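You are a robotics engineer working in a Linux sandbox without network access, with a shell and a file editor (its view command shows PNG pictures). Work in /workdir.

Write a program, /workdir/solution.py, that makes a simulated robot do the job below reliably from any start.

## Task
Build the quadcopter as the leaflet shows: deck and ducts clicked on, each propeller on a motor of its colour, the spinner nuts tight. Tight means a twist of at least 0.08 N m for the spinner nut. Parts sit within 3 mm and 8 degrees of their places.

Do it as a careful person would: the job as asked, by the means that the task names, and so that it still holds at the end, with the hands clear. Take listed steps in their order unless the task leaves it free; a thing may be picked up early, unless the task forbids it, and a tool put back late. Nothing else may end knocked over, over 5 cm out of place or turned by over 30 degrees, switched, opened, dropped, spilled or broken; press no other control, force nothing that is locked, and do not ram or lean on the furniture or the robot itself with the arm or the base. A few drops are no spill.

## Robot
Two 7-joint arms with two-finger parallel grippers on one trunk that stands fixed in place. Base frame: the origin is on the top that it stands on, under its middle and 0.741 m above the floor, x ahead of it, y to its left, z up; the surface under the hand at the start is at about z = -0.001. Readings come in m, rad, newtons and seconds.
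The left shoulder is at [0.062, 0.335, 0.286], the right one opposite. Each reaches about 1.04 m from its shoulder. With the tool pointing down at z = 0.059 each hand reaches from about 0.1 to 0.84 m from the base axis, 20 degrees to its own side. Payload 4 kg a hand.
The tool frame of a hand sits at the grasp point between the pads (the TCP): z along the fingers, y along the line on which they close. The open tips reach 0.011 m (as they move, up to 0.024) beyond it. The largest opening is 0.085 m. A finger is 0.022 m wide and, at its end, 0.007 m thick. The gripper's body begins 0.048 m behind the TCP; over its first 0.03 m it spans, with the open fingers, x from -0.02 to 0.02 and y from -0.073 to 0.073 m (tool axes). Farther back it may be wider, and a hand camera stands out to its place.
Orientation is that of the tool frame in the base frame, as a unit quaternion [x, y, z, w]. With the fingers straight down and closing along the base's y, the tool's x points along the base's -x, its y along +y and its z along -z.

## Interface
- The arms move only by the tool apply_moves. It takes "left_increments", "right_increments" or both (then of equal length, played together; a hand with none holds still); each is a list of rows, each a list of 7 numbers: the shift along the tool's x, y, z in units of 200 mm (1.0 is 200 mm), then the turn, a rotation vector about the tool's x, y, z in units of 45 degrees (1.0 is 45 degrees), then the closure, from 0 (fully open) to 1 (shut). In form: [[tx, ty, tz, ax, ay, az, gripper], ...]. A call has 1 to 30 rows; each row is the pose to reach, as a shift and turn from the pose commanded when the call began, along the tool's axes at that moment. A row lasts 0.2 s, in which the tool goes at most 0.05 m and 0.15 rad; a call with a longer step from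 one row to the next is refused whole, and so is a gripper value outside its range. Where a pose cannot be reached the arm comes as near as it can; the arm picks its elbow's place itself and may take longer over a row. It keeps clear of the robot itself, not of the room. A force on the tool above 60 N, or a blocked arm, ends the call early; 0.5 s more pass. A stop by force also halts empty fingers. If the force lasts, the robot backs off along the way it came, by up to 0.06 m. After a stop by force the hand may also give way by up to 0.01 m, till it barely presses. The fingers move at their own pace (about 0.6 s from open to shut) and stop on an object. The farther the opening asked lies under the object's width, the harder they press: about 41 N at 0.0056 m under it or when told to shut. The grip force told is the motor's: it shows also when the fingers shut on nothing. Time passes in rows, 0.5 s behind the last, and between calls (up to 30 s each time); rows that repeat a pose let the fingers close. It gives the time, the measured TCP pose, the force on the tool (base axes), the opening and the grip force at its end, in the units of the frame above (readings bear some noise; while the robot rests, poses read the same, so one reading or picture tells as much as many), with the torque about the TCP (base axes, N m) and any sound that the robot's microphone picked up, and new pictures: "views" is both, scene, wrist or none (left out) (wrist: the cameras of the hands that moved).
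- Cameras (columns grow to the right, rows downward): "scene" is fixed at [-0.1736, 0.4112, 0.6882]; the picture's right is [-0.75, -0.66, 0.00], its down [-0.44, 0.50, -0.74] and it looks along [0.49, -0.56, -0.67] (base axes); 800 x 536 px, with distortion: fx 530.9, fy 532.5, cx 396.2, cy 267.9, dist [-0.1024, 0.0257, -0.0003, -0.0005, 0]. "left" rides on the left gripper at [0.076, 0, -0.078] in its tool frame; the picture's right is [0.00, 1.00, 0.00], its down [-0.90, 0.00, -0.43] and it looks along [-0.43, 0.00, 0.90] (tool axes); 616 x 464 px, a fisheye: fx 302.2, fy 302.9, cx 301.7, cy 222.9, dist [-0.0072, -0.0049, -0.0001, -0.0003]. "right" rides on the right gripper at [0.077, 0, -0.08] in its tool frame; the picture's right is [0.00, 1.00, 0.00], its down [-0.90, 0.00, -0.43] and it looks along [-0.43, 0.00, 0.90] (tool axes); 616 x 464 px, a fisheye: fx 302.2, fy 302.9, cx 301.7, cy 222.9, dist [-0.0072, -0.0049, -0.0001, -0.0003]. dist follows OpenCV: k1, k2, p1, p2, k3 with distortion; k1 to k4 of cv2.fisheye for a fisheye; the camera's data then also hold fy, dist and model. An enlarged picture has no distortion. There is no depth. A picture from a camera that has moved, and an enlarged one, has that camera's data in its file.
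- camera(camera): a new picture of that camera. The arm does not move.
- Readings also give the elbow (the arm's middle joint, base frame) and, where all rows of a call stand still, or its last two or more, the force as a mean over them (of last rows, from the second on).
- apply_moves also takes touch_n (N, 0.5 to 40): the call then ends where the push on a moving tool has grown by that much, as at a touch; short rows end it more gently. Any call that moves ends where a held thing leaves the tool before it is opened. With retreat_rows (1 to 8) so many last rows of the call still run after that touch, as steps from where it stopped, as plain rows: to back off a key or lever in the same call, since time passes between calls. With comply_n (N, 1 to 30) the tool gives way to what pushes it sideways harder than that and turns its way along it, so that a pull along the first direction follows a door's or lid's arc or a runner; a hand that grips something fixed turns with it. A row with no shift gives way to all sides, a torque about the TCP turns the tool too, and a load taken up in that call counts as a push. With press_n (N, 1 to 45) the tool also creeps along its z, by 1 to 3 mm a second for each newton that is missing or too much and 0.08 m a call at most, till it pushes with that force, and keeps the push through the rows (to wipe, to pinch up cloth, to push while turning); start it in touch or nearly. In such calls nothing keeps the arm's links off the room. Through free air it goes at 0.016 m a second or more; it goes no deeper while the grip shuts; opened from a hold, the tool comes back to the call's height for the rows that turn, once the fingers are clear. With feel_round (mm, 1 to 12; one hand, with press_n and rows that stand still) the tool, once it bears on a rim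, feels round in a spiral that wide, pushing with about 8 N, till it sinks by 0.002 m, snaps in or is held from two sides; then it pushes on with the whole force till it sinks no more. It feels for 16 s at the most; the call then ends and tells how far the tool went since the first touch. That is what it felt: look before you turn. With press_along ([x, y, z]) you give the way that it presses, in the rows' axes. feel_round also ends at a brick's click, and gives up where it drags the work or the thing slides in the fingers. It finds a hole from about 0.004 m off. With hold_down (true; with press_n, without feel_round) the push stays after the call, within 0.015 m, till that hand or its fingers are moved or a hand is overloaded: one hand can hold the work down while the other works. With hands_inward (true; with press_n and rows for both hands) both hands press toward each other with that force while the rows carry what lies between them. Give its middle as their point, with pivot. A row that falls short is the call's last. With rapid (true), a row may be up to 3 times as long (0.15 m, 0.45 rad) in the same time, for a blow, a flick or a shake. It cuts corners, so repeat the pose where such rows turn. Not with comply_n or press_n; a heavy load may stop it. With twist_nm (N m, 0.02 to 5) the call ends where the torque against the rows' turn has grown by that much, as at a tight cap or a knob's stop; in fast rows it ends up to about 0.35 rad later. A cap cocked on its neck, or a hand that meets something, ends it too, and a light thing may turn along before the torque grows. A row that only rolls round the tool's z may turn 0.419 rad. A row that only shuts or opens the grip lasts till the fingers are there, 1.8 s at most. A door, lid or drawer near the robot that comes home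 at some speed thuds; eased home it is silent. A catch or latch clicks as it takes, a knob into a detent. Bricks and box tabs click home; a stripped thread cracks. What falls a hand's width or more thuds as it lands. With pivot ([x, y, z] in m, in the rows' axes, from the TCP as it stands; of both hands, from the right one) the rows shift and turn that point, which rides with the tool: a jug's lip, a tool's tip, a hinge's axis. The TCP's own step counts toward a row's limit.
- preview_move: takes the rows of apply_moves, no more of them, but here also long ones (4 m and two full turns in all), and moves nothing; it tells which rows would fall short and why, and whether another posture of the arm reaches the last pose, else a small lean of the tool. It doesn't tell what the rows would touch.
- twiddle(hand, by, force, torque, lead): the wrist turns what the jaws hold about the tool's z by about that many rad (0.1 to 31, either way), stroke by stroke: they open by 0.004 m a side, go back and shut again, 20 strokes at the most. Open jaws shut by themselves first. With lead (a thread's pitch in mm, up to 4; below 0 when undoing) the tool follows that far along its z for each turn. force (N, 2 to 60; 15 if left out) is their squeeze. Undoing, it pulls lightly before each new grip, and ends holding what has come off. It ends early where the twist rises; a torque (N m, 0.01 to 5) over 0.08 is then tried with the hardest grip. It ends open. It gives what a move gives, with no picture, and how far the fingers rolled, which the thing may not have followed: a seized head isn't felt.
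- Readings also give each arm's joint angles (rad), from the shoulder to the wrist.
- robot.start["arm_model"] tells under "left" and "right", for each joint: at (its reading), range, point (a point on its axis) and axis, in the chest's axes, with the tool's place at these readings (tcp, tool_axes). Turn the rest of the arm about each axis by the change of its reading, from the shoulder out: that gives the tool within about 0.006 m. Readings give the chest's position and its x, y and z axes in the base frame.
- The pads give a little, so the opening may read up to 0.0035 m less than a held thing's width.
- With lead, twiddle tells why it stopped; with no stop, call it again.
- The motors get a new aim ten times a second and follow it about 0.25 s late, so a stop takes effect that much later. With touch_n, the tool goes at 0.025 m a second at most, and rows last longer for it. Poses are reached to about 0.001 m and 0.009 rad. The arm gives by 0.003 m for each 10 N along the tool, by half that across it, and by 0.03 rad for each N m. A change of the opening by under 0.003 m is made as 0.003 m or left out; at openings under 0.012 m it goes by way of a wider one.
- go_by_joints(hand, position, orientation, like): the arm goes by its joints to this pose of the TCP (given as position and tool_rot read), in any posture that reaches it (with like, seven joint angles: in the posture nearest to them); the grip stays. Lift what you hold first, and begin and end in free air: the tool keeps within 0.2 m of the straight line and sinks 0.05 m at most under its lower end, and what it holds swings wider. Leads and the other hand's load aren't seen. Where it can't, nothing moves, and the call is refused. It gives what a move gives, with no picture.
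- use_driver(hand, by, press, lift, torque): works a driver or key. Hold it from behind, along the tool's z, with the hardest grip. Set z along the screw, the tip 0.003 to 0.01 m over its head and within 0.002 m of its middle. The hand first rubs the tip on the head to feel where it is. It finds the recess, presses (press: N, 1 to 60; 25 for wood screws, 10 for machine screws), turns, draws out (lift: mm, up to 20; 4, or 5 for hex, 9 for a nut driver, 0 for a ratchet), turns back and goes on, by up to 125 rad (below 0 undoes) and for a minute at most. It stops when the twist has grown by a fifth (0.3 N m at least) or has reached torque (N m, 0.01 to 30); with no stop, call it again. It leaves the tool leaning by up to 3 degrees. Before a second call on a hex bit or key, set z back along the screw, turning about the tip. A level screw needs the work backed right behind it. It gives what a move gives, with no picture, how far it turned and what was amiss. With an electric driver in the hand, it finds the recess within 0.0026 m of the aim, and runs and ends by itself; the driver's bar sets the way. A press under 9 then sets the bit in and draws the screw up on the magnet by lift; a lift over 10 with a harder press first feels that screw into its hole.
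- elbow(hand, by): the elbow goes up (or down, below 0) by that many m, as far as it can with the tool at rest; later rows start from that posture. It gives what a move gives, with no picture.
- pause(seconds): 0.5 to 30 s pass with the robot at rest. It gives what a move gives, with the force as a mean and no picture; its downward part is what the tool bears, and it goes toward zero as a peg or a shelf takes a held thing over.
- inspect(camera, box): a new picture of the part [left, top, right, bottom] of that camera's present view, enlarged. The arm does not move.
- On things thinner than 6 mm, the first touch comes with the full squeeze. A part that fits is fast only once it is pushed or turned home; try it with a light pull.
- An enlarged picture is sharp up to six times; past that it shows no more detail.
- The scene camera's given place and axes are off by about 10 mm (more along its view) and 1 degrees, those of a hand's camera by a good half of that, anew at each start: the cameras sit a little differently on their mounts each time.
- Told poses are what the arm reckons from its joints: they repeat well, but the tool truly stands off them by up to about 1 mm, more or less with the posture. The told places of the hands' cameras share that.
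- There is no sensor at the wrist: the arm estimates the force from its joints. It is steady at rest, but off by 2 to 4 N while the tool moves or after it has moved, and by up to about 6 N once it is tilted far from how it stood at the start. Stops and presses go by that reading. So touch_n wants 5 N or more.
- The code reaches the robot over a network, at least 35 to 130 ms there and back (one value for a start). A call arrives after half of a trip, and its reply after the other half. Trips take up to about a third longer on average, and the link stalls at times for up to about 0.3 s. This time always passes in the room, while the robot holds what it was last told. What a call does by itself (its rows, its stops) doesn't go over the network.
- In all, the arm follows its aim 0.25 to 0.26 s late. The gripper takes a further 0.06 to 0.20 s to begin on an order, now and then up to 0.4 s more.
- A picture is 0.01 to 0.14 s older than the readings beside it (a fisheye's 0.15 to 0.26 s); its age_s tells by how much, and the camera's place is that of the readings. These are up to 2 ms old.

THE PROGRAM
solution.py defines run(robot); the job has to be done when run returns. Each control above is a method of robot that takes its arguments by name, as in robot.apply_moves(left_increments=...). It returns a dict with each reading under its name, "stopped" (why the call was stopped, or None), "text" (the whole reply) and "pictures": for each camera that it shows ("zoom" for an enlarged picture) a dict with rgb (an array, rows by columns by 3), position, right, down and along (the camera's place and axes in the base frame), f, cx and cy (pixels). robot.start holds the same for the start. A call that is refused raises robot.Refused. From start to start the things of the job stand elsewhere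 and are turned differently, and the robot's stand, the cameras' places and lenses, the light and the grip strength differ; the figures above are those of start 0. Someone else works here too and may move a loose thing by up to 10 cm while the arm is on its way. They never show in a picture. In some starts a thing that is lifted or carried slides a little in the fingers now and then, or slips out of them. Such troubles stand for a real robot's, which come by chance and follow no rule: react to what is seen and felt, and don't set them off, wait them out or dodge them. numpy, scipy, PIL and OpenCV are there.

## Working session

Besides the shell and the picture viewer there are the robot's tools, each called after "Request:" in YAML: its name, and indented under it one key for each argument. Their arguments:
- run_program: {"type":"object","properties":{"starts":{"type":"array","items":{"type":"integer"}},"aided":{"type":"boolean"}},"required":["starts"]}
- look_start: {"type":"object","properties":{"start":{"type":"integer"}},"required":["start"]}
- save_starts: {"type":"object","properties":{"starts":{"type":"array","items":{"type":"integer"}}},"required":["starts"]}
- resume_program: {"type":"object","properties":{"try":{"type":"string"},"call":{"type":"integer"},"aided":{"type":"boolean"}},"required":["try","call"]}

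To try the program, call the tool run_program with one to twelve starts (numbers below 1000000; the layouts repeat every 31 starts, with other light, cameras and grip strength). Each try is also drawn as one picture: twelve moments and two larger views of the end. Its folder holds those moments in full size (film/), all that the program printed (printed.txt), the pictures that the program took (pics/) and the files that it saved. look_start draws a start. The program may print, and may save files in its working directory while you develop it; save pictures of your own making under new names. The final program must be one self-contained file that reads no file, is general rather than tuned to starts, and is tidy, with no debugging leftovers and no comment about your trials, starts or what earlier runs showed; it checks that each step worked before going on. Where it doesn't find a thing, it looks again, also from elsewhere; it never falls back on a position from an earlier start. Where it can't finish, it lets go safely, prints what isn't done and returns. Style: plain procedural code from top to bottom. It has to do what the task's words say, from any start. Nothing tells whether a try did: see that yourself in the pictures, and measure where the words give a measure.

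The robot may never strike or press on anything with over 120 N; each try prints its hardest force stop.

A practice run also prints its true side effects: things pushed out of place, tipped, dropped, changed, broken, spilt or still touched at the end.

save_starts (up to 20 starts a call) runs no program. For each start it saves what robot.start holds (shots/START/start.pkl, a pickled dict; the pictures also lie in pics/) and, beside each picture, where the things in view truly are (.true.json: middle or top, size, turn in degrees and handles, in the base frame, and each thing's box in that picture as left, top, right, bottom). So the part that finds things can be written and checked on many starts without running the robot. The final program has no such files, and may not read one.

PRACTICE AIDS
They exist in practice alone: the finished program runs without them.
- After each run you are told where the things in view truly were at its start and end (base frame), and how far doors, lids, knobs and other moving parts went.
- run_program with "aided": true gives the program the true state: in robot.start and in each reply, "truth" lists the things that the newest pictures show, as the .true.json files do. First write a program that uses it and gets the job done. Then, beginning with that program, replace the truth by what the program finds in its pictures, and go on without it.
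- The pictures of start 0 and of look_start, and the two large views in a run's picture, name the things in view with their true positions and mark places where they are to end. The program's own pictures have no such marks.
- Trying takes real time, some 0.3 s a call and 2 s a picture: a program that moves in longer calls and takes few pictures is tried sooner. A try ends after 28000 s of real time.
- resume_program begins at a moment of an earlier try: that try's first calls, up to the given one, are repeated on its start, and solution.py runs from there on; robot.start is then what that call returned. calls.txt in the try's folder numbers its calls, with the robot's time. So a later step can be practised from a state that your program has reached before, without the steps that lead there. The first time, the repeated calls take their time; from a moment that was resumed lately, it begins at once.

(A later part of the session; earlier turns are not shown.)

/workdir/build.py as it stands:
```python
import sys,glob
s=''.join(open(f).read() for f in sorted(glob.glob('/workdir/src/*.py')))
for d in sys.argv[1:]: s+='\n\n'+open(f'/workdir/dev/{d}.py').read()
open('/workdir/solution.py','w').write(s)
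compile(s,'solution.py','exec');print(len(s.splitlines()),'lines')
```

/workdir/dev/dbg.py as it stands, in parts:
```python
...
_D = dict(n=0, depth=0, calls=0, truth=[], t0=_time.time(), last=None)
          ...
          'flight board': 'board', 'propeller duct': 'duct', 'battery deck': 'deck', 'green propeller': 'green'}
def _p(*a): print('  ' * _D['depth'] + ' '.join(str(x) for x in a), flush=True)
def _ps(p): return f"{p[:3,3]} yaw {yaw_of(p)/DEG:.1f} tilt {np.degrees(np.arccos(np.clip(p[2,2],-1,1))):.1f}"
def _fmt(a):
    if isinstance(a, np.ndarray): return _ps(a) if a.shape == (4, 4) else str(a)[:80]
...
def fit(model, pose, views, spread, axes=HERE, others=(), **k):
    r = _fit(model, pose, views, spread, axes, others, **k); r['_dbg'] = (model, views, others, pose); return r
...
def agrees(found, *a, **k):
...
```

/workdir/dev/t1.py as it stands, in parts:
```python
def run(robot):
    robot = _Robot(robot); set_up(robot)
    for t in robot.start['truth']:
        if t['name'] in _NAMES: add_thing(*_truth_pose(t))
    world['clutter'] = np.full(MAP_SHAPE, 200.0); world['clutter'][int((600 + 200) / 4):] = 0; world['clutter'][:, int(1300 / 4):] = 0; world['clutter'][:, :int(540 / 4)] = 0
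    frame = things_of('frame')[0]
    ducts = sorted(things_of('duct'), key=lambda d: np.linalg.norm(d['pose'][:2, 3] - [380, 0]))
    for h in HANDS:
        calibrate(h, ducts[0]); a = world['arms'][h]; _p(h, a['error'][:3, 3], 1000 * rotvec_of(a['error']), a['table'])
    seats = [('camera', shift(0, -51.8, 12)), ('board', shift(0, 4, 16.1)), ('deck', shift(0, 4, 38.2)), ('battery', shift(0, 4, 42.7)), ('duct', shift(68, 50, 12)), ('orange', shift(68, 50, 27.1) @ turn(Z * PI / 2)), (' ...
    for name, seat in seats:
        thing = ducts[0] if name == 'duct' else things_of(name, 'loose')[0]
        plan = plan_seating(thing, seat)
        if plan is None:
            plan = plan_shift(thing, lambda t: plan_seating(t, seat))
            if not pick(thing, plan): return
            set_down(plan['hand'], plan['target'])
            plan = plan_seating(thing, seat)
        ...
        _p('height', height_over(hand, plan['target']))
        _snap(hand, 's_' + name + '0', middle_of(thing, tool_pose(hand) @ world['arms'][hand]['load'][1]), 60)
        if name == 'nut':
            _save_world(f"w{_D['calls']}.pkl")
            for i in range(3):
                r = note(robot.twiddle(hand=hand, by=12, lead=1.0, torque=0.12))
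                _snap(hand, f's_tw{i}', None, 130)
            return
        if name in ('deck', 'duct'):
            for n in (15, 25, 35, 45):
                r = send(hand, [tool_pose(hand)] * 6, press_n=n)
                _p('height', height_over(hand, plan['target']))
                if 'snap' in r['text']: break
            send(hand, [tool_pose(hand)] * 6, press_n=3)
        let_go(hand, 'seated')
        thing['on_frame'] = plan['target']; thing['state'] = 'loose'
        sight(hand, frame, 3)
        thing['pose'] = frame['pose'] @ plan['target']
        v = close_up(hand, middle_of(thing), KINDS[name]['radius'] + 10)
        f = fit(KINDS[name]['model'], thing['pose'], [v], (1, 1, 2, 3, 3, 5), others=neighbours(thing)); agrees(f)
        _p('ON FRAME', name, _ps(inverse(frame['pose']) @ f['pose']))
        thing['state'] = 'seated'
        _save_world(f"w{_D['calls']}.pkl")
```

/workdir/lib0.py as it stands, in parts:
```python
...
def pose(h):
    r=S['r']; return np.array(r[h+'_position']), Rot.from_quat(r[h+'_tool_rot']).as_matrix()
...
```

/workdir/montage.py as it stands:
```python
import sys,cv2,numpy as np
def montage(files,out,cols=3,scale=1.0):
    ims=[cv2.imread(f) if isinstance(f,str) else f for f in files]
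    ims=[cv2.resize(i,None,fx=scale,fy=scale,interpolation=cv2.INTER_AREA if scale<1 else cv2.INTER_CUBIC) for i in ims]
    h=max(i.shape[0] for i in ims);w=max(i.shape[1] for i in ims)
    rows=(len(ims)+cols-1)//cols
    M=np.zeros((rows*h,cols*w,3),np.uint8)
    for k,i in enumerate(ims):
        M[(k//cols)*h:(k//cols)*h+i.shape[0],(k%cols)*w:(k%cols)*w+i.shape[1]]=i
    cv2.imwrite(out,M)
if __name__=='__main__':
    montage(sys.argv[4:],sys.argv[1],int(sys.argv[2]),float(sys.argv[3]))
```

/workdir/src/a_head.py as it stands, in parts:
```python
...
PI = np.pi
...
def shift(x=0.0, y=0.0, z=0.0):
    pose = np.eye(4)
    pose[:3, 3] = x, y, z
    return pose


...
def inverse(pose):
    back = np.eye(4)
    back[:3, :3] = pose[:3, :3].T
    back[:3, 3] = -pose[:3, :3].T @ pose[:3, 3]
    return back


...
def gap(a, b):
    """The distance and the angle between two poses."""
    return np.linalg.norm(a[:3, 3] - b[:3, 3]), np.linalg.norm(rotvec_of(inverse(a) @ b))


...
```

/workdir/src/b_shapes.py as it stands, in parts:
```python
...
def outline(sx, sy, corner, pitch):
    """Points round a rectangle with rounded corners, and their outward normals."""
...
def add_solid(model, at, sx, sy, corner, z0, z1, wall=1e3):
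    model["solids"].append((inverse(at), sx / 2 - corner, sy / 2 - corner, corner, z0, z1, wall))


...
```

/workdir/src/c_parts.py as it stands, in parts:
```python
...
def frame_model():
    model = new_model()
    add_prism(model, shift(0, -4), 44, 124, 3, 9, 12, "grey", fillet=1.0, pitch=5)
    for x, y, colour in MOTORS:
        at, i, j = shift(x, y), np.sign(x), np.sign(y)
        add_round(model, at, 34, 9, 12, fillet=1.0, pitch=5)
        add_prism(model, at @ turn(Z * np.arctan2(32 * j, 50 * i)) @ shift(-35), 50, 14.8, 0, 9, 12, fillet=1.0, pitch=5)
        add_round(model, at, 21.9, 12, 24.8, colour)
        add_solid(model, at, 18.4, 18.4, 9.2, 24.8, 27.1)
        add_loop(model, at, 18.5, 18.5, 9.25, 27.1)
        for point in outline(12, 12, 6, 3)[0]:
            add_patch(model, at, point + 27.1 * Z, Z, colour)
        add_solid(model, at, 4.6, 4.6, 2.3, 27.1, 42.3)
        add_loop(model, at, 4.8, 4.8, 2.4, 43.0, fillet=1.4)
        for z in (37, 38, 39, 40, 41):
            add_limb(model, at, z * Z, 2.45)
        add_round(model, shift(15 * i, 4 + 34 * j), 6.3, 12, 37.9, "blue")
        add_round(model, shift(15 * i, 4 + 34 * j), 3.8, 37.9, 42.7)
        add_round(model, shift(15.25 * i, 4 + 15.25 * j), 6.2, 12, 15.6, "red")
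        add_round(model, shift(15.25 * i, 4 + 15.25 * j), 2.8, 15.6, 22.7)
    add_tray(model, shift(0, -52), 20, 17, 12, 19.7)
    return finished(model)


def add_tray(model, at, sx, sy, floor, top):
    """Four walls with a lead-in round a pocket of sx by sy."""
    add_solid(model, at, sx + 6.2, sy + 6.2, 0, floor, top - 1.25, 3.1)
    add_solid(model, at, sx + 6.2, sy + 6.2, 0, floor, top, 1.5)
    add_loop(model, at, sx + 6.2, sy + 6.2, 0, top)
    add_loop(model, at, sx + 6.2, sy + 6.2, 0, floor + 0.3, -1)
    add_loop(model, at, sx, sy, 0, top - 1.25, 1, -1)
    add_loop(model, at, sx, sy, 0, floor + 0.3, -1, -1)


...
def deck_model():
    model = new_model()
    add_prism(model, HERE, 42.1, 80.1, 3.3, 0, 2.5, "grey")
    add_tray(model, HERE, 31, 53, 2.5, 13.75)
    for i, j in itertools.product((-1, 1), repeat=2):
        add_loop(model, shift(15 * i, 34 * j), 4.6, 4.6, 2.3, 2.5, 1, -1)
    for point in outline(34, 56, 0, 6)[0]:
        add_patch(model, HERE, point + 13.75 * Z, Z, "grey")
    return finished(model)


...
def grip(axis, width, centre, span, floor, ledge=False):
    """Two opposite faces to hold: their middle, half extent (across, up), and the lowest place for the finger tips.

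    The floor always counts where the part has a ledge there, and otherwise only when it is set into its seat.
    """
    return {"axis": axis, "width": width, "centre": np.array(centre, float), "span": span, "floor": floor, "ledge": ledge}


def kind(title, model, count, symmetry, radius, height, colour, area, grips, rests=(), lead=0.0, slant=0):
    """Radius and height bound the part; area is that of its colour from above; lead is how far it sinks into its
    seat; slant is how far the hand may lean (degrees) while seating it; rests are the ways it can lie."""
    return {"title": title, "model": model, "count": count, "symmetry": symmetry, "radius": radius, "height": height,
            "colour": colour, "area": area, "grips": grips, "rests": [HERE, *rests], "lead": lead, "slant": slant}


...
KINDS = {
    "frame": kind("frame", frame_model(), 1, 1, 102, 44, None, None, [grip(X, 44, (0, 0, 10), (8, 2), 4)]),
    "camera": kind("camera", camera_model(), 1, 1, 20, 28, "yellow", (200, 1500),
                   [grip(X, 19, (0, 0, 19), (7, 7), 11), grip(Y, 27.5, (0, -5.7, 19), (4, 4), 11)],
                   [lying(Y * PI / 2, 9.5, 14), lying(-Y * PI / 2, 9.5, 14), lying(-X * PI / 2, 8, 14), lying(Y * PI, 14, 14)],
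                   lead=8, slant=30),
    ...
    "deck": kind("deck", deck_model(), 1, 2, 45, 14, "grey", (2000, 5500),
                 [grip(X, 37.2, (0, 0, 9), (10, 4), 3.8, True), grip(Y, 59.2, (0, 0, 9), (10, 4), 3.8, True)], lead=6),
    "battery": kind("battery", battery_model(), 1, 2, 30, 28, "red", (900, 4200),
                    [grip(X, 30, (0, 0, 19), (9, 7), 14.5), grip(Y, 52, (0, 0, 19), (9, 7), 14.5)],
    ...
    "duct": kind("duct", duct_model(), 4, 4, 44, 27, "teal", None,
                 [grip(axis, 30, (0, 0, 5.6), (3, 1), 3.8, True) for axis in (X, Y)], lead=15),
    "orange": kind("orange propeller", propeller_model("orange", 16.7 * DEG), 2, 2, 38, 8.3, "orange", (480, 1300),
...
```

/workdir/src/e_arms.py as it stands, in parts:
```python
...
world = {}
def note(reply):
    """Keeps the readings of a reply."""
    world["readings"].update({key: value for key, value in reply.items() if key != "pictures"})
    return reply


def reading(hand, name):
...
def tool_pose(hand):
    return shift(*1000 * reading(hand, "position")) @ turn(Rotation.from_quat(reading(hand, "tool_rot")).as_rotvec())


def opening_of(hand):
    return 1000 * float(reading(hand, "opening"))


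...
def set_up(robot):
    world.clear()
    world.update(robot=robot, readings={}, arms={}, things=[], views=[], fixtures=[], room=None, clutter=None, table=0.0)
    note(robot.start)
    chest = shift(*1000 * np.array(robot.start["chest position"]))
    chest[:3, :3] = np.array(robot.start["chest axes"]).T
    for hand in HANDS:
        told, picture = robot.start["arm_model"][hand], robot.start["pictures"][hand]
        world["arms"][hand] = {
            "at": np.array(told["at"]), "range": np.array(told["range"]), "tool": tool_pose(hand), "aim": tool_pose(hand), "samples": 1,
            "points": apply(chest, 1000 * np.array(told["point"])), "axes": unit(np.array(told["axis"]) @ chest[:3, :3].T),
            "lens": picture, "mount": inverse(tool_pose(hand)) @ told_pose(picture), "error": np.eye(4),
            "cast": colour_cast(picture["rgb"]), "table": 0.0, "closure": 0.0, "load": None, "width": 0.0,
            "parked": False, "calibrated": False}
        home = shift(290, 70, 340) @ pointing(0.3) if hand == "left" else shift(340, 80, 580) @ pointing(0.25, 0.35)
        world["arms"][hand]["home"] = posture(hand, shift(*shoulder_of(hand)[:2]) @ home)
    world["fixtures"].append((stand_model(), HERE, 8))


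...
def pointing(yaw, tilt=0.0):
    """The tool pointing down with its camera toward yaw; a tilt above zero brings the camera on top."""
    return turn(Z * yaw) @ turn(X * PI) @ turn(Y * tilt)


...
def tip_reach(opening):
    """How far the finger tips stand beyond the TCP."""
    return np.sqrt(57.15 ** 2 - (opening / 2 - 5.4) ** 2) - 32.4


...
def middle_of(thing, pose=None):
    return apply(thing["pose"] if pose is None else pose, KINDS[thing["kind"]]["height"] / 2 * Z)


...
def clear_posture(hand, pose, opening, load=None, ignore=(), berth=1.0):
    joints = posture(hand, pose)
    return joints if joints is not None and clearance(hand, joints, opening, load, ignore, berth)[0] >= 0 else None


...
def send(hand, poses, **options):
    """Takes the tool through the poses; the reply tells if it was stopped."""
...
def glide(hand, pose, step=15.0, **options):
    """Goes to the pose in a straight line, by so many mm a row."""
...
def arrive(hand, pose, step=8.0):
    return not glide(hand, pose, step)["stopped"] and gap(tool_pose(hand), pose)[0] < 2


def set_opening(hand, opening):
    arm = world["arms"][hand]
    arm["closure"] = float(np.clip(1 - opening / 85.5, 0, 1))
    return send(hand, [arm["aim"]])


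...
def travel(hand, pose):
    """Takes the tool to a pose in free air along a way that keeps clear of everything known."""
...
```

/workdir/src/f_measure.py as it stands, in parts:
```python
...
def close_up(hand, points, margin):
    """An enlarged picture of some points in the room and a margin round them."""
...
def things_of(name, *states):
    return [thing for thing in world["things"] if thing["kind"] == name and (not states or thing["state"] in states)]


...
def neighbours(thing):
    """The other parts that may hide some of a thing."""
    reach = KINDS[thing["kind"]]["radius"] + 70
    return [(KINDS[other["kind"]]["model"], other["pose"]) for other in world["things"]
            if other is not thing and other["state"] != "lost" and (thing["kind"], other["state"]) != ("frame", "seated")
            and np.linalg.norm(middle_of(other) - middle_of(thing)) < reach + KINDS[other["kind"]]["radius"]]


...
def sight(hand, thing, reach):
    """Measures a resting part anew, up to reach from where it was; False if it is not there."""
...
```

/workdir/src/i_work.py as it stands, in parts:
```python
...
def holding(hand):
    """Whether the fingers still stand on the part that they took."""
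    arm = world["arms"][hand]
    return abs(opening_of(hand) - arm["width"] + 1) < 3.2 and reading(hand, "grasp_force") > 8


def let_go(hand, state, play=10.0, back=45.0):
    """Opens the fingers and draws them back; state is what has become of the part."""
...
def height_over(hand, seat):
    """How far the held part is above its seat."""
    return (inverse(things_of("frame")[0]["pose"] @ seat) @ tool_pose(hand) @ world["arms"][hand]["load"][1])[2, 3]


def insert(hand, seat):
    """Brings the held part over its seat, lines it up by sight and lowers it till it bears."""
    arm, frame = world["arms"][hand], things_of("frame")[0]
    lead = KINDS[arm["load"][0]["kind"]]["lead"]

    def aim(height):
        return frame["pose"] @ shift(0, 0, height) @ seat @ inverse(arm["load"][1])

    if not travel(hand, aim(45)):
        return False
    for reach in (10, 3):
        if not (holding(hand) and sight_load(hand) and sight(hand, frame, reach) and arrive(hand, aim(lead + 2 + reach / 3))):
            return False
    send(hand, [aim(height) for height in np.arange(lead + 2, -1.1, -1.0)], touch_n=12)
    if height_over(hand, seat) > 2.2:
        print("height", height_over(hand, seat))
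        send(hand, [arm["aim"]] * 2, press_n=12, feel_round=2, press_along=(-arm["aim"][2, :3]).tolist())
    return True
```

Request:
run_program:
  starts: [2]
  aided: true

```text
start 2: the program ran to its end; ended at 132 s after 70 calls; force stops 0; side effects: none; picture: runs/010_start2/film.png
truly, at the start (base frame, m): quadcopter frame middle [0.322, -0.07, 0.016], turned -86.0 degrees; flight board middle [0.189, 0.0, 0.001], turned 155.0 degrees; small camera middle [0.51, -0.112, 0.008], turned 6.0 degrees; flight battery middle [0.058, -0.211, 0.008], turned -111.0 degrees; orange propeller middle [0.296, -0.266, 0.014], turned -88.0 degrees; green propeller middle [0.338, -0.265, 0.014], turned -88.0 degrees; green propeller middle [0.38, -0.263, 0.014], turned -88.0 degrees; orange propeller middle [0.422, -0.262, 0.014], turned -88.0 degrees; battery deck middle [0.308, -0.354, 0.001], turned -85.0 degrees; propeller duct middle [0.332, 0.235, 0.007], turned -10.0 degrees; propeller duct middle [0.324, 0.095, 0.007], turned 112.0 degrees; propeller duct middle [0.564, 0.259, 0.007], turned -100.0 degrees; propeller duct middle [0.448, 0.091, 0.007], turned -102.0 degrees; spinner nut middle [0.474, -0.065, 0.002], turned 28.0 degrees; spinner nut middle [0.487, -0.001, 0.002], turned -19.0 degrees; spinner nut middle [0.421, -0.076, 0.002], turned 12.0 degrees
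truly, at the end (base frame, m): quadcopter frame middle [0.322, -0.07, 0.016], turned -86.0 degrees; flight board middle [0.326, -0.069, 0.017], turned 94.0 degrees; small camera middle [0.265, -0.074, 0.02], turned -86.0 degrees; flight battery middle [0.058, -0.211, 0.008], turned -111.0 degrees; orange propeller middle [0.296, -0.266, 0.014], turned -88.0 degrees; green propeller middle [0.338, -0.265, 0.014], turned -88.0 degrees; green propeller middle [0.38, -0.263, 0.014], turned -88.0 degrees; orange propeller middle [0.422, -0.262, 0.014], turned -88.0 degrees; battery deck middle [0.308, -0.354, 0.001], turned -85.0 degrees; propeller duct middle [0.332, 0.235, 0.007], turned -10.0 degrees; propeller duct middle [0.324, 0.095, 0.007], turned 112.0 degrees; propeller duct middle [0.564, 0.259, 0.007], turned -100.0 degrees; propeller duct middle [0.448, 0.091, 0.007], turned -102.0 degrees; spinner nut middle [0.474, -0.065, 0.002], turned 28.0 degrees; spinner nut middle [0.487, -0.001, 0.002], turned -19.0 degrees; spinner nut middle [0.421, -0.076, 0.002], turned 12.0 degrees
fit 16 frame e0.86 c0.90 ok [322.36 -70.18  -6.15] yaw -86.0 tilt 0.0 moved [ 0.36 -0.18 -0.06]
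  > sight_load right [call 47 t 101.7]
    fit 17 camera e0.95 c0.78 ok [271.52 -74.33  15.1 ] yaw -86.0 tilt 2.3 moved [1.37 0.3  2.63]
  < sight_load True held [ 0.57  0.19 39.12] yaw 89.7 tilt 178.0 (0.8s)
  fit 18 frame e0.85 c0.94 ok [322.67 -70.11  -5.94] yaw -86.0 tilt 0.0 moved [0.32 0.07 0.16]
  #51 apply_moves {'touch_n': 12} pos [272.  -73.6  44.7] F [-1.8, -2.0, 1.0] M [0.3, -0.21, 0.13] open 0.0188 35.5  []
< insert True  (12.9s)
height -0.4832204422154618
> let_go right seated [call 52 t 106.4]
< let_go None  (1.6s)
fit 19 frame e0.83 c0.89 ok [322.69 -69.81  -6.23] yaw -86.0 tilt 0.0 moved [ 0.02  0.3  -0.14]
fit 20 camera e0.94 c1.00 ok [271.78 -73.42   6.19] yaw -86.1 tilt 0.5 moved [ 0.76 -0.02  0.4 ]
ON FRAME camera [  0.07 -51.05  12.4 ] yaw -0.1 tilt 0.6
> plan_seating <board loose [189.   0.  -6.] yaw 155.0 tilt 0.0> [ 0.   4.  16.1] yaw 0.0 tilt 0.0 [call 56 t 110.0]
< plan_seating <plan right w21.6 o37.6 cost 1.43 hold [ 0.   -0.   29.49] yaw -90.0 tilt 180.0 target [ 0.   4.  16.1] yaw 180.0 tilt 0.0>  (0.3s)
> pick <board loose [189.   0.  -6.] yaw 155.0 tilt 0.0> <plan right w21.6 o37.6 cost 1.43 hold [ 0.   -0.   29.49] yaw -90.0 tilt 180.0 target [ 0.   4.  16.1] yaw 180.0 tilt 0.0> [call 56 t 110.0]
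  > travel right [189.     0.    68.49] yaw 65.0 tilt 180.0 [call 57 t 111.8]
  < travel True  (1.3s)
  fit 21 board e0.82 c0.80 ok [189.95   0.05  -6.19] yaw 154.8 tilt 0.0 moved [ 0.95  0.05 -0.1 ]
  fit 22 board e0.84 c0.75 ok [189.72   0.    -6.15] yaw 154.8 tilt 0.0 moved [-0.24 -0.05 -0.05]
  #63 apply_moves {'touch_n': 7} pos [189.7   0.7  23.3] F [-0.8, 0.1, 2.3] M [0.09, -0.12, 0.11] open 0.038 0.0  []
< pick True  (10.1s)
> insert right [ 0.   4.  16.1] yaw 180.0 tilt 0.0 [call 66 t 126.1]
  > travel right [327.25 -69.54  84.41] yaw 4.0 tilt 180.0 [call 66 t 126.1]
  < travel True  (2.5s)
  > sight_load right [call 67 t 129.5]
    fit 23 board e0.84 c0.95 ok [326.89 -69.9   54.27] yaw 94.2 tilt 0.7 moved [ 0.34 -0.13 -0.15]
  < sight_load True held [-0.2   0.16 29.7 ] yaw -90.2 tilt 179.2 (0.9s)
  fit 24 frame+ e0.82 c0.95 ok [322.63 -70.14  -6.06] yaw -86.0 tilt 0.0 moved [-0.06 -0.33  0.04]
  #70 apply_moves {} pos [327.8 -69.3  52.2] F [-0.9, 1.2, 1.8] M [-0.08, -0.18, 0.09] open 0.0148 0.1 STOP ['stopped in row 6 (right hand): the held thing left the tool; the commanded pose is now the measured one']
< insert False  (5.4s)
```

```bash
cd /workdir; grep -v "travel\|plan_\|adopt\|go_by\|let_go\|> sight_load" $(ls -d runs/* | tail -1)/printed.txt | tail -n +18 | cut -c1-330
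```

```text
right [-2.7   0.93  1.2 ] [ 3.69  4.42 -0.58] -6.0933872849932005
> pick <camera loose [ 509.43 -106.53   -6.  ] yaw 6.0 tilt 0.0> <plan right w19 o35 cost 1.08 hold [ 0.  -0.  35.6] yaw 90.0 tilt 180.0 target [  0.  -51.8  12. ] yaw 0.0 tilt 0.0> [call 31 t 72.3]
  fit 13 camera e0.88 c1.00 ok [ 509.87 -107.34   -6.22] yaw 5.9 tilt 0.0 moved [ 0.45 -0.81 -0.13]
  fit 14 camera e0.91 c0.96 ok [ 510.04 -107.33   -6.09] yaw 5.9 tilt 0.0 moved [ 0.17  0.01 -0.  ]
  #39 apply_moves {'touch_n': 7} pos [ 510.2 -107.4   29.6] F [-3.1, -1.9, -0.3] M [0.29, -0.42, 0.12] open 0.0348 0.0  []
< pick True  (12.0s)
> insert right [  0.  -51.8  12. ] yaw 0.0 tilt 0.0 [call 42 t 93.4]
    fit 15 camera e0.95 c0.78 ok [270.2  -73.72  51.47] yaw -85.7 tilt 0.4 moved [-0.22 -0.18  0.  ]
  < sight_load True held [-0.05  0.16 35.79] yaw 89.9 tilt 179.9 (0.6s)
  fit 16 frame e0.86 c0.90 ok [322.36 -70.18  -6.15] yaw -86.0 tilt 0.0 moved [ 0.36 -0.18 -0.06]
    fit 17 camera e0.95 c0.78 ok [271.52 -74.33  15.1 ] yaw -86.0 tilt 2.3 moved [1.37 0.3  2.63]
  < sight_load True held [ 0.57  0.19 39.12] yaw 89.7 tilt 178.0 (0.8s)
  fit 18 frame e0.85 c0.94 ok [322.67 -70.11  -5.94] yaw -86.0 tilt 0.0 moved [0.32 0.07 0.16]
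  #51 apply_moves {'touch_n': 12} pos [272.  -73.6  44.7] F [-1.8, -2.0, 1.0] M [0.3, -0.21, 0.13] open 0.0188 35.5  []
< insert True  (12.9s)
height -0.4832204422154618
fit 19 frame e0.83 c0.89 ok [322.69 -69.81  -6.23] yaw -86.0 tilt 0.0 moved [ 0.02  0.3  -0.14]
fit 20 camera e0.94 c1.00 ok [271.78 -73.42   6.19] yaw -86.1 tilt 0.5 moved [ 0.76 -0.02  0.4 ]
ON FRAME camera [  0.07 -51.05  12.4 ] yaw -0.1 tilt 0.6
> pick <board loose [189.   0.  -6.] yaw 155.0 tilt 0.0> <plan right w21.6 o37.6 cost 1.43 hold [ 0.   -0.   29.49] yaw -90.0 tilt 180.0 target [ 0.   4.  16.1] yaw 180.0 tilt 0.0> [call 56 t 110.0]
  fit 21 board e0.82 c0.80 ok [189.95   0.05  -6.19] yaw 154.8 tilt 0.0 moved [ 0.95  0.05 -0.1 ]
  fit 22 board e0.84 c0.75 ok [189.72   0.    -6.15] yaw 154.8 tilt 0.0 moved [-0.24 -0.05 -0.05]
  #63 apply_moves {'touch_n': 7} pos [189.7   0.7  23.3] F [-0.8, 0.1, 2.3] M [0.09, -0.12, 0.11] open 0.038 0.0  []
< pick True  (10.1s)
> insert right [ 0.   4.  16.1] yaw 180.0 tilt 0.0 [call 66 t 126.1]
    fit 23 board e0.84 c0.95 ok [326.89 -69.9   54.27] yaw 94.2 tilt 0.7 moved [ 0.34 -0.13 -0.15]
  < sight_load True held [-0.2   0.16 29.7 ] yaw -90.2 tilt 179.2 (0.9s)
  fit 24 frame+ e0.82 c0.95 ok [322.63 -70.14  -6.06] yaw -86.0 tilt 0.0 moved [-0.06 -0.33  0.04]
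  #70 apply_moves {} pos [327.8 -69.3  52.2] F [-0.9, 1.2, 1.8] M [-0.08, -0.18, 0.09] open 0.0148 0.1 STOP ['stopped in row 6 (right hand): the held thing left the tool; the commanded pose is now the measured one']
< insert False  (5.4s)
```

```bash
cd /workdir
python3 - <<'E'
p='/workdir/dev/dbg.py';s=open(p).read()
s=s.replace("def _p(*a): print('  ' * _D['depth'] + ' '.join(str(x) for x in a), flush=True)","def _p(*a):\n    with open('log.txt', 'a') as f: f.write('  ' * _D['depth'] + ' '.join(str(x) for x in a) + '\\n')")
open(p,'w').write(s)
p='/workdir/src/c_parts.py';s=open(p).read()
s=s.replace('''[grip(axis, 30, (0, 0, 5.6), (3, 1), 3.8, True) for axis in (X, Y)], lead=15),''','''[grip(way, 4, 40.5 * way + 16 * Z, (3, 8), 6) for way in outline(8, 8, 4, 2)[1][1::3]], lead=15, press=(36, 3.4)),''')
s=s.replace("3.8, True)], lead=6),","3.8, True)],\n                 lead=5, press=(13, 4.4)),")
s=s.replace("lead=0.0, slant=0):","lead=0.0, slant=0, press=None):").replace('"lead": lead, "slant": slant}','"lead": lead, "slant": slant,\n            "press": press}')
open(p,'w').write(s)
p='/workdir/src/i_work.py';s=open(p).read()
s=s.replace('''    return abs(opening_of(hand) - arm["width"] + 1) < 3.2 and''','''    return opening_of(hand) > 1 and abs(opening_of(hand) - arm["width"] + 1) < 3.2 and''')
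s=s.replace('''        print("height", height_over(hand, seat))\n''','')
s+='''

def press_home(hand, thing):
    """Presses with the finger tips on a part that lies on its seat, harder and harder, till it snaps in."""
    arm, (opening, level) = world["arms"][hand], KINDS[thing["kind"]]["press"]
    tools = [thing["pose"] @ shift(0, 0, level + tip_reach(opening) + 3) @ pointing(k * PI / 2) for k in range(4)]
    tools = [tool for tool in tools if clear_posture(hand, tool, opening) is not None]
    if not tools:
        return False
    tool = min(tools, key=lambda pose: gap(pose, tool_pose(hand))[1])
    set_opening(hand, opening)
    if not (travel(hand, shift(0, 0, 40) @ tool) and arrive(hand, tool)):
        return False
    world["snapped"] = False
    glide(hand, shift(0, 0, -6) @ tool, step=1.5, touch_n=7)
    for force in (18, 27, 36, 45):
        if not world["snapped"]:
            send(hand, [arm["aim"]] * 6, press_n=force)
    glide(hand, shift(0, 0, 40) @ tool, step=6)
    return world["snapped"]
'''
open(p,'w').write(s)
p='/workdir/src/e_arms.py';s=open(p).read()
s=s.replace('''if key != "pictures"})
''','''if key != "pictures"})
    heard = [line for line in reply["text"].splitlines() if line.startswith("heard")]
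    world["snapped"] |= any("snap" in line or "click" in line for line in heard)
''').replace("clutter=None, table=0.0)","clutter=None, table=0.0,\n                 snapped=False)")
open(p,'w').write(s)
p='/workdir/dev/t1.py';s=open(p).read()
a=s.index("        if name in ('deck', 'duct'):");b=s.index("        let_go(hand, 'seated')")
s=s[:a]+s[b:]
s=s.replace("        thing['state'] = 'seated'\n","""        thing['state'] = 'seated'
        if KINDS[name]['press']:
            press_home(hand, thing)
            sight(hand, frame, 3)
            v = close_up(hand, middle_of(thing), KINDS[name]['radius'] + 10)
            f = fit(KINDS[name]['model'], thing['pose'], [v], (1, 1, 2, 3, 3, 5), others=neighbours(thing)); agrees(f)
            _p('ON FRAME', name, _ps(inverse(frame['pose']) @ f['pose']))
""")
open(p,'w').write(s)
E
python3 build.py dbg t1
cat > lg.sh <<'E'
#!/bin/bash
# usage: lg.sh [run-dir-pattern]
d=$(ls -d /workdir/runs/*$1* | tail -1); echo $d
grep -v "[<>] travel.*\(True\|call\)\|> plan_\|adopt\|go_by\|let_go\|> sight_load" $d/log.txt | sed 's/apply_moves //; s/M \[[^]]*\] //; s/; the commanded pose.*//; s/the force on the tool changed by as much as was asked/touch/; s/  */ /g'
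E
chmod +x lg.sh
```

```text
1488 lines
```

Request:
run_program:
  starts: [33]
  aided: true

```text
start 33: the program ran to its end; ended at 182 s after 104 calls; force stops 0; side effects: none; picture: runs/011_start33/film.png
truly, at the start (base frame, m): quadcopter frame middle [0.322, -0.07, 0.021], turned -86.0 degrees; flight board middle [0.189, 0.0, 0.006], turned 155.0 degrees; small camera middle [0.51, -0.112, 0.013], turned 6.0 degrees; flight battery middle [0.058, -0.211, 0.013], turned -111.0 degrees; orange propeller middle [0.296, -0.266, 0.019], turned -88.0 degrees; green propeller middle [0.338, -0.265, 0.019], turned -88.0 degrees; green propeller middle [0.38, -0.263, 0.019], turned -88.0 degrees; orange propeller middle [0.422, -0.262, 0.019], turned -88.0 degrees; battery deck middle [0.308, -0.354, 0.006], turned -85.0 degrees; propeller duct middle [0.332, 0.235, 0.013], turned -10.0 degrees; propeller duct middle [0.324, 0.095, 0.013], turned 112.0 degrees; propeller duct middle [0.564, 0.259, 0.013], turned -100.0 degrees; propeller duct middle [0.448, 0.091, 0.013], turned -102.0 degrees; spinner nut middle [0.474, -0.065, 0.007], turned 28.0 degrees; spinner nut middle [0.487, -0.001, 0.007], turned -19.0 degrees; spinner nut middle [0.421, -0.076, 0.007], turned 12.0 degrees
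truly, at the end (base frame, m): quadcopter frame middle [0.322, -0.07, 0.021], turned -86.0 degrees; flight board middle [0.327, -0.069, 0.022], turned 94.0 degrees; small camera middle [0.265, -0.073, 0.025], turned -86.0 degrees; flight battery middle [0.058, -0.211, 0.013], turned -111.0 degrees; orange propeller middle [0.296, -0.266, 0.019], turned -88.0 degrees; green propeller middle [0.338, -0.265, 0.019], turned -88.0 degrees; green propeller middle [0.38, -0.263, 0.019], turned -88.0 degrees; orange propeller middle [0.422, -0.262, 0.019], turned -88.0 degrees; battery deck middle [0.54, -0.16, 0.006], turned 5.0 degrees; propeller duct middle [0.332, 0.235, 0.013], turned -10.0 degrees; propeller duct middle [0.324, 0.095, 0.013], turned 112.0 degrees; propeller duct middle [0.564, 0.259, 0.013], turned -100.0 degrees; propeller duct middle [0.448, 0.091, 0.013], turned -102.0 degrees; spinner nut middle [0.474, -0.065, 0.007], turned 28.0 degrees; spinner nut middle [0.487, -0.001, 0.007], turned -19.0 degrees; spinner nut middle [0.421, -0.076, 0.007], turned 12.0 degrees
```

```bash
cd /workdir; ./lg.sh | tail -n +18 | cut -c1-400
```

```text
< calibrate True (22.1s)
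right [-0.53 4.64 0.28] [6.05 3.4 4.08] -1.3645063712061425
< plan_seating <plan right w19 o35 cost 1.08 hold [ 0. -0. 35.6] yaw 90.0 tilt 180.0 target [ 0. -51.8 12. ] yaw 0.0 tilt 0.0> (0.3s)
> pick <camera loose [ 509.43 -106.53 -1. ] yaw 6.0 tilt 0.0> <plan right w19 o35 cost 1.08 hold [ 0. -0. 35.6] yaw 90.0 tilt 180.0 target [ 0. -51.8 12. ] yaw 0.0 tilt 0.0> [call 31 t 73.9]
 fit 13 camera e0.86 c0.99 ok [ 508.96 -106.95 -1.53] yaw 5.6 tilt 0.0 moved [-0.46 -0.42 -0.17]
 fit 14 camera e0.89 c0.96 ok [ 509.25 -106.48 -1.48] yaw 5.6 tilt 0.0 moved [ 0.28 0.46 -0.12]
 #39 {'touch_n': 7} pos [ 509.4 -107. 33.7] F [0.7, 0.1, -0.4] open 0.0348 0.1 []
< pick True (11.8s)
> insert right [ 0. -51.8 12. ] yaw 0.0 tilt 0.0 [call 42 t 94.8]
 fit 15 camera e0.94 c0.65 ok [269.1 -73.18 56.48] yaw -86.1 tilt 0.3 moved [-0.74 0.05 0.04]
 < sight_load True held [-0.35 -0.1 35.04] yaw 90.0 tilt 179.5 (0.7s)
 fit 16 frame e0.84 c0.89 ok [321.51 -69.81 -0.99] yaw -86.2 tilt 0.1 moved [-0.49 0.19 0.37]
 fit 17 camera e0.96 c0.66 ok [269.57 -73.07 24.07] yaw -86.1 tilt 0.4 moved [0.13 0.01 0.05]
 < sight_load True held [-0.22 -0.1 35. ] yaw 89.9 tilt 179.3 (0.7s)
 fit 18 frame e0.85 c0.92 ok [321.98 -69.56 -1.12] yaw -86.2 tilt 0.1 moved [0.48 0.25 0.24]
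 #51 {'touch_n': 12} pos [271.3 -73.1 45.8] F [-0.8, -0.2, -0.5] open 0.0188 41.1 []
< insert True (12.7s)
height -0.12109101055698801
fit 19 frame e0.84 c0.91 ok [321.89 -69.72 -1.15] yaw -86.2 tilt 0.1 moved [-0.09 -0.16 0.22]
fit 20 camera e0.94 c0.98 ok [271. -72.81 11.35] yaw -86.1 tilt 0.6 moved [0.77 0.35 0.4 ]
ON FRAME camera [ -0.3 -51.01 12.4 ] yaw 0.1 tilt 0.7
< plan_seating <plan right w21.6 o37.6 cost 1.44 hold [ 0. -0. 29.49] yaw -90.0 tilt 180.0 target [ 0. 4. 16.1] yaw 180.0 tilt 0.0> (0.3s)
> pick <board loose [189. 0. -1.] yaw 155.0 tilt 0.0> <plan right w21.6 o37.6 cost 1.44 hold [ 0. -0. 29.49] yaw -90.0 tilt 180.0 target [ 0. 4. 16.1] yaw 180.0 tilt 0.0> [call 56 t 111.6]
 fit 21 board e0.81 c0.80 ok [189.2 0.45 -1.35] yaw 154.5 tilt 0.0 moved [0.2 0.45 0.01]
 fit 22 board e0.84 c0.69 ok [189.04 0.58 -1.6 ] yaw 154.6 tilt 0.0 moved [-0.16 0.13 -0.23]
 #63 {'touch_n': 7} pos [188.9 0.8 27.8] F [1.5, -0.6, -2.0] open 0.0376 0.0 []
< pick True (9.9s)
> insert right [ 0. 4. 16.1] yaw 180.0 tilt 0.0 [call 66 t 127.8]
 fit 23 board e0.82 c0.91 ok [326.46 -69.04 59.54] yaw 94.1 tilt 0.5 moved [-0.04 0.07 0.14]
 < sight_load True held [-0.39 -0.07 29.56] yaw -89.9 tilt 179.2 (0.8s)
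 fit 24 frame+ e0.82 c0.96 ok [322.13 -69.54 -1.17] yaw -86.8 tilt 0.0 moved [0.24 0.18 0.19]
 fit 25 board e0.83 c0.97 ok [326.36 -69.21 26.68] yaw 93.1 tilt 0.3 moved [0.05 0.01 0.09]
 < sight_load True held [-0.34 -0.08 29.47] yaw -89.9 tilt 179.2 (1.1s)
 fit 26 frame+ e0.83 c0.94 ok [322.19 -69.4 -1.11] yaw -86.2 tilt 0.1 moved [0.06 0.14 0.25]
 #74 {'touch_n': 12} pos [327.1 -69.4 44.1] F [-0.1, 0.0, 2.0] open 0.022 40.1 []
< insert True (11.0s)
height -0.34262381326326263
fit 27 frame+ e0.82 c0.94 ok [322.21 -69.53 -1.04] yaw -86.2 tilt 0.1 moved [ 0.02 -0.13 0.32]
fit 28 board e0.77 c0.76 ok [326.71 -69.24 15.24] yaw 93.6 tilt 1.2 moved [0.49 0. 0.19]
ON FRAME board [ 0.03 4.49 16.29] yaw 179.9 tilt 1.2
< plan_seating None (0.0s)
 < plan_seating None (0.0s)
 < plan_seating <plan right w37.2 o53.2 cost 1.60 hold [ 0. -0. 27.] yaw 90.0 tilt 180.0 target [ 0. 4. 38.2] yaw 0.0 tilt 0.0> (0.1s)
< plan_shift <plan right w37.2 o53.2 cost 2.34 hold [ 0. 2.43 28.65] yaw 90.0 tilt 170.0 target [ 540. -160. -1.36] yaw 5.0 tilt 0.0> (0.7s)
> pick <deck loose [ 308. -354. -1.] yaw -85.0 tilt 0.0> <plan right w37.2 o53.2 cost 2.34 hold [ 0. 2.43 28.65] yaw 90.0 tilt 170.0 target [ 540. -160. -1.36] yaw 5.0 tilt 0.0> [call 79 t 141.6]
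 fit 29 deck e0.91 c0.96 ok [ 307.36 -353.67 -0.79] yaw -85.1 tilt 0.1 moved [-0.64 0.33 0.57]
 fit 30 deck e0.87 c0.95 ok [ 307.54 -353.83 -0.61] yaw -85.1 tilt 0.1 moved [ 0.18 -0.16 0.75]
 #86 {'touch_n': 7} pos [ 310.3 -353.7 27.7] F [-0.2, 0.4, -1.2] open 0.0528 0.0 []
< pick True (9.2s)
> set_down right [ 540. -160. -1.36] yaw 5.0 tilt 0.0 [call 89 t 157.8]
 fit 31 deck e0.72 c1.00 ok [ 539.62 -159.38 28.83] yaw 4.9 tilt 0.5 moved [-0.19 0.2 -0.09]
 < sight_load True held [ 2.7 -0.17 28.57] yaw 90.0 tilt 169.8 (0.8s)
 #94 {'touch_n': 7} pos [ 539.8 -157. 31.4] F [0.2, 0.2, -1.4] open 0.0368 35.7 STOP ["stopped in row 7 (right hand): touch
< set_down True (10.4s)
< plan_seating <plan right w37.2 o53.2 cost 1.60 hold [ 0. -0. 27.] yaw 90.0 tilt 180.0 target [ 0. 4. 38.2] yaw 0.0 tilt 0.0> (0.1s)
> pick <deck loose [ 539.98 -159.37 2.8 ] yaw 5.0 tilt 0.2> <plan right w37.2 o53.2 cost 1.60 hold [ 0. -0. 27.] yaw 90.0 tilt 180.0 target [ 0. 4. 38.2] yaw 0.0 tilt 0.0> [call 96 t 171.2]
 fit 32 deck e0.78 c1.00 ok [ 539.58 -160.39 -1.3 ] yaw 5.3 tilt 0.1 moved [-0.4 -1.01 0.07]
 fit 33 deck e0.79 c1.00 ok [ 539.34 -160.25 -1.19] yaw 5.3 tilt 0.0 moved [-0.24 0.14 0.17]
 #103 {'touch_n': 7} pos [ 538.7 -159.3 33.3] F [-2.1, -0.6, 0.1] open 0.054 0.0 STOP ["stopped in row 11 (right hand): touch
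< pick False (6.3s)
```

```bash
cd /workdir/runs/011_start33; ls film; python3 ../../montage.py ../../tmp/m.png 3 0.7 f031.jpg f032.jpg $(ls film/* | tail -1)
```

```text
00_0s.png
01_12s.png
02_34s.png
03_48s.png
04_61s.png
05_81s.png
06_93s.png
07_112s.png
08_126s.png
09_142s.png
10_168s.png
11_182s.png
```

View /workdir/tmp/m.png

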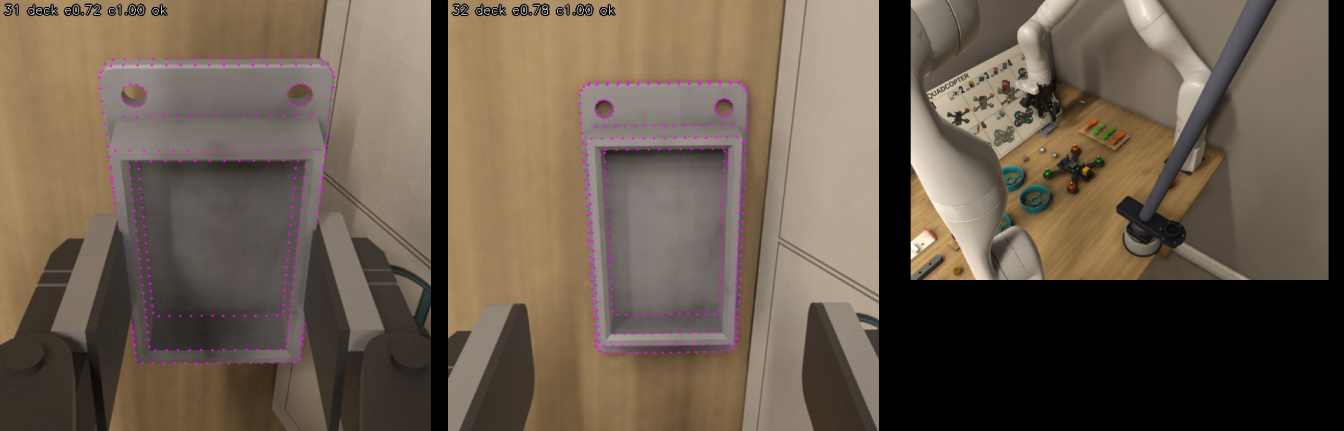

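```bash
cd /workdir && python3 - <<'E'
p='/workdir/src/c_parts.py';s=open(p).read()
s=s.replace('''def add_tray(model, at, sx, sy, floor, top):''','''def add_tray(model, at, sx, sy, base, floor, top):''')
s=s.replace('''    add_solid(model, at, sx + 6.2, sy + 6.2, 0, floor, top - 1.25, 3.1)''','''    add_solid(model, at, sx + 6.2, sy + 6.2, 0, base - 1, floor)
    add_solid(model, at, sx + 6.2, sy + 6.2, 0, floor, top - 1.25, 3.1)''')
s=s.replace("sy + 6.2, 0, floor + 0.3, -1)","sy + 6.2, 0, base + 0.3, -1)")
s=s.replace("20, 17, 12, 19.7)","20, 17, 12, 12, 19.7)").replace("31, 53, 2.5, 13.75)","31, 53, 2.5, 4.2, 13.75)")
open(p,'w').write(s)
p='/workdir/dev/t1.py';s=open(p).read()
s=s.replace("    frame = things_of('frame')[0]\n","""    world['clutter'][int((555 + 200) / 4):, :int(1230 / 4)] = 0
    world['clutter'] = 4 * ndimage.distance_transform_edt(world['clutter'])
    frame = things_of('frame')[0]
""").replace("-51.8, 12)","-51.5, 12.2)")
open(p,'w').write(s)
E
python3 build.py dbg t1
```

```text
1491 lines
```

Request:
run_program:
  starts: [33]
  aided: true

```text
start 33: the program crashed; ended at 396 s after 231 calls; force stops 0; side effects: none; picture: runs/012_start33/film.png
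truly, at the start (base frame, m): quadcopter frame middle [0.322, -0.07, 0.021], turned -86.0 degrees; flight board middle [0.189, 0.0, 0.006], turned 155.0 degrees; small camera middle [0.51, -0.112, 0.013], turned 6.0 degrees; flight battery middle [0.058, -0.211, 0.013], turned -111.0 degrees; orange propeller middle [0.296, -0.266, 0.019], turned -88.0 degrees; green propeller middle [0.338, -0.265, 0.019], turned -88.0 degrees; green propeller middle [0.38, -0.263, 0.019], turned -88.0 degrees; orange propeller middle [0.422, -0.262, 0.019], turned -88.0 degrees; battery deck middle [0.308, -0.354, 0.006], turned -85.0 degrees; propeller duct middle [0.332, 0.235, 0.013], turned -10.0 degrees; propeller duct middle [0.324, 0.095, 0.013], turned 112.0 degrees; propeller duct middle [0.564, 0.259, 0.013], turned -100.0 degrees; propeller duct middle [0.448, 0.091, 0.013], turned -102.0 degrees; spinner nut middle [0.474, -0.065, 0.007], turned 28.0 degrees; spinner nut middle [0.487, -0.001, 0.007], turned -19.0 degrees; spinner nut middle [0.421, -0.076, 0.007], turned 12.0 degrees
truly, at the end (base frame, m): quadcopter frame middle [0.322, -0.07, 0.021], turned -86.0 degrees; flight board middle [0.326, -0.07, 0.022], turned 94.0 degrees; small camera middle [0.265, -0.074, 0.025], turned -86.0 degrees; flight battery middle [0.326, -0.07, 0.057], turned 94.0 degrees; orange propeller middle [0.376, -0.135, 0.03], turned -176.0 degrees; green propeller middle [0.338, -0.265, 0.019], turned -88.0 degrees; green propeller middle [0.379, -0.263, 0.019], turned -88.0 degrees; orange propeller middle [0.421, -0.262, 0.019], turned -88.0 degrees; battery deck middle [0.326, -0.07, 0.044], turned -86.0 degrees; propeller duct middle [0.332, 0.235, 0.013], turned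 -10.0 degrees; propeller duct middle [0.377, -0.134, 0.025], turned -176.0 degrees; propeller duct middle [0.564, 0.259, 0.013], turned -100.0 degrees; propeller duct middle [0.448, 0.091, 0.013], turned -102.0 degrees; spinner nut middle [0.474, -0.065, 0.007], turned 28.0 degrees; spinner nut middle [0.487, -0.001, 0.007], turned -19.0 degrees; spinner nut middle [0.421, -0.076, 0.007], turned 12.0 degrees
Traceback (most recent call last):
  File "solution.py", line 1463, in run
    if not pick(thing, plan): return
           ~~~~^^^^^^^^^^^^^
  File "solution.py", line 1409, in g
    try: r = f(*a, **k)
             ~^^^^^^^^^
  File "solution.py", line 1270, in pick
    hand, hold, planned = plan["hand"], plan["tool"], thing["pose"]
                          ~~~~^^^^^^^^
TypeError: 'NoneType' object is not subscriptable
```

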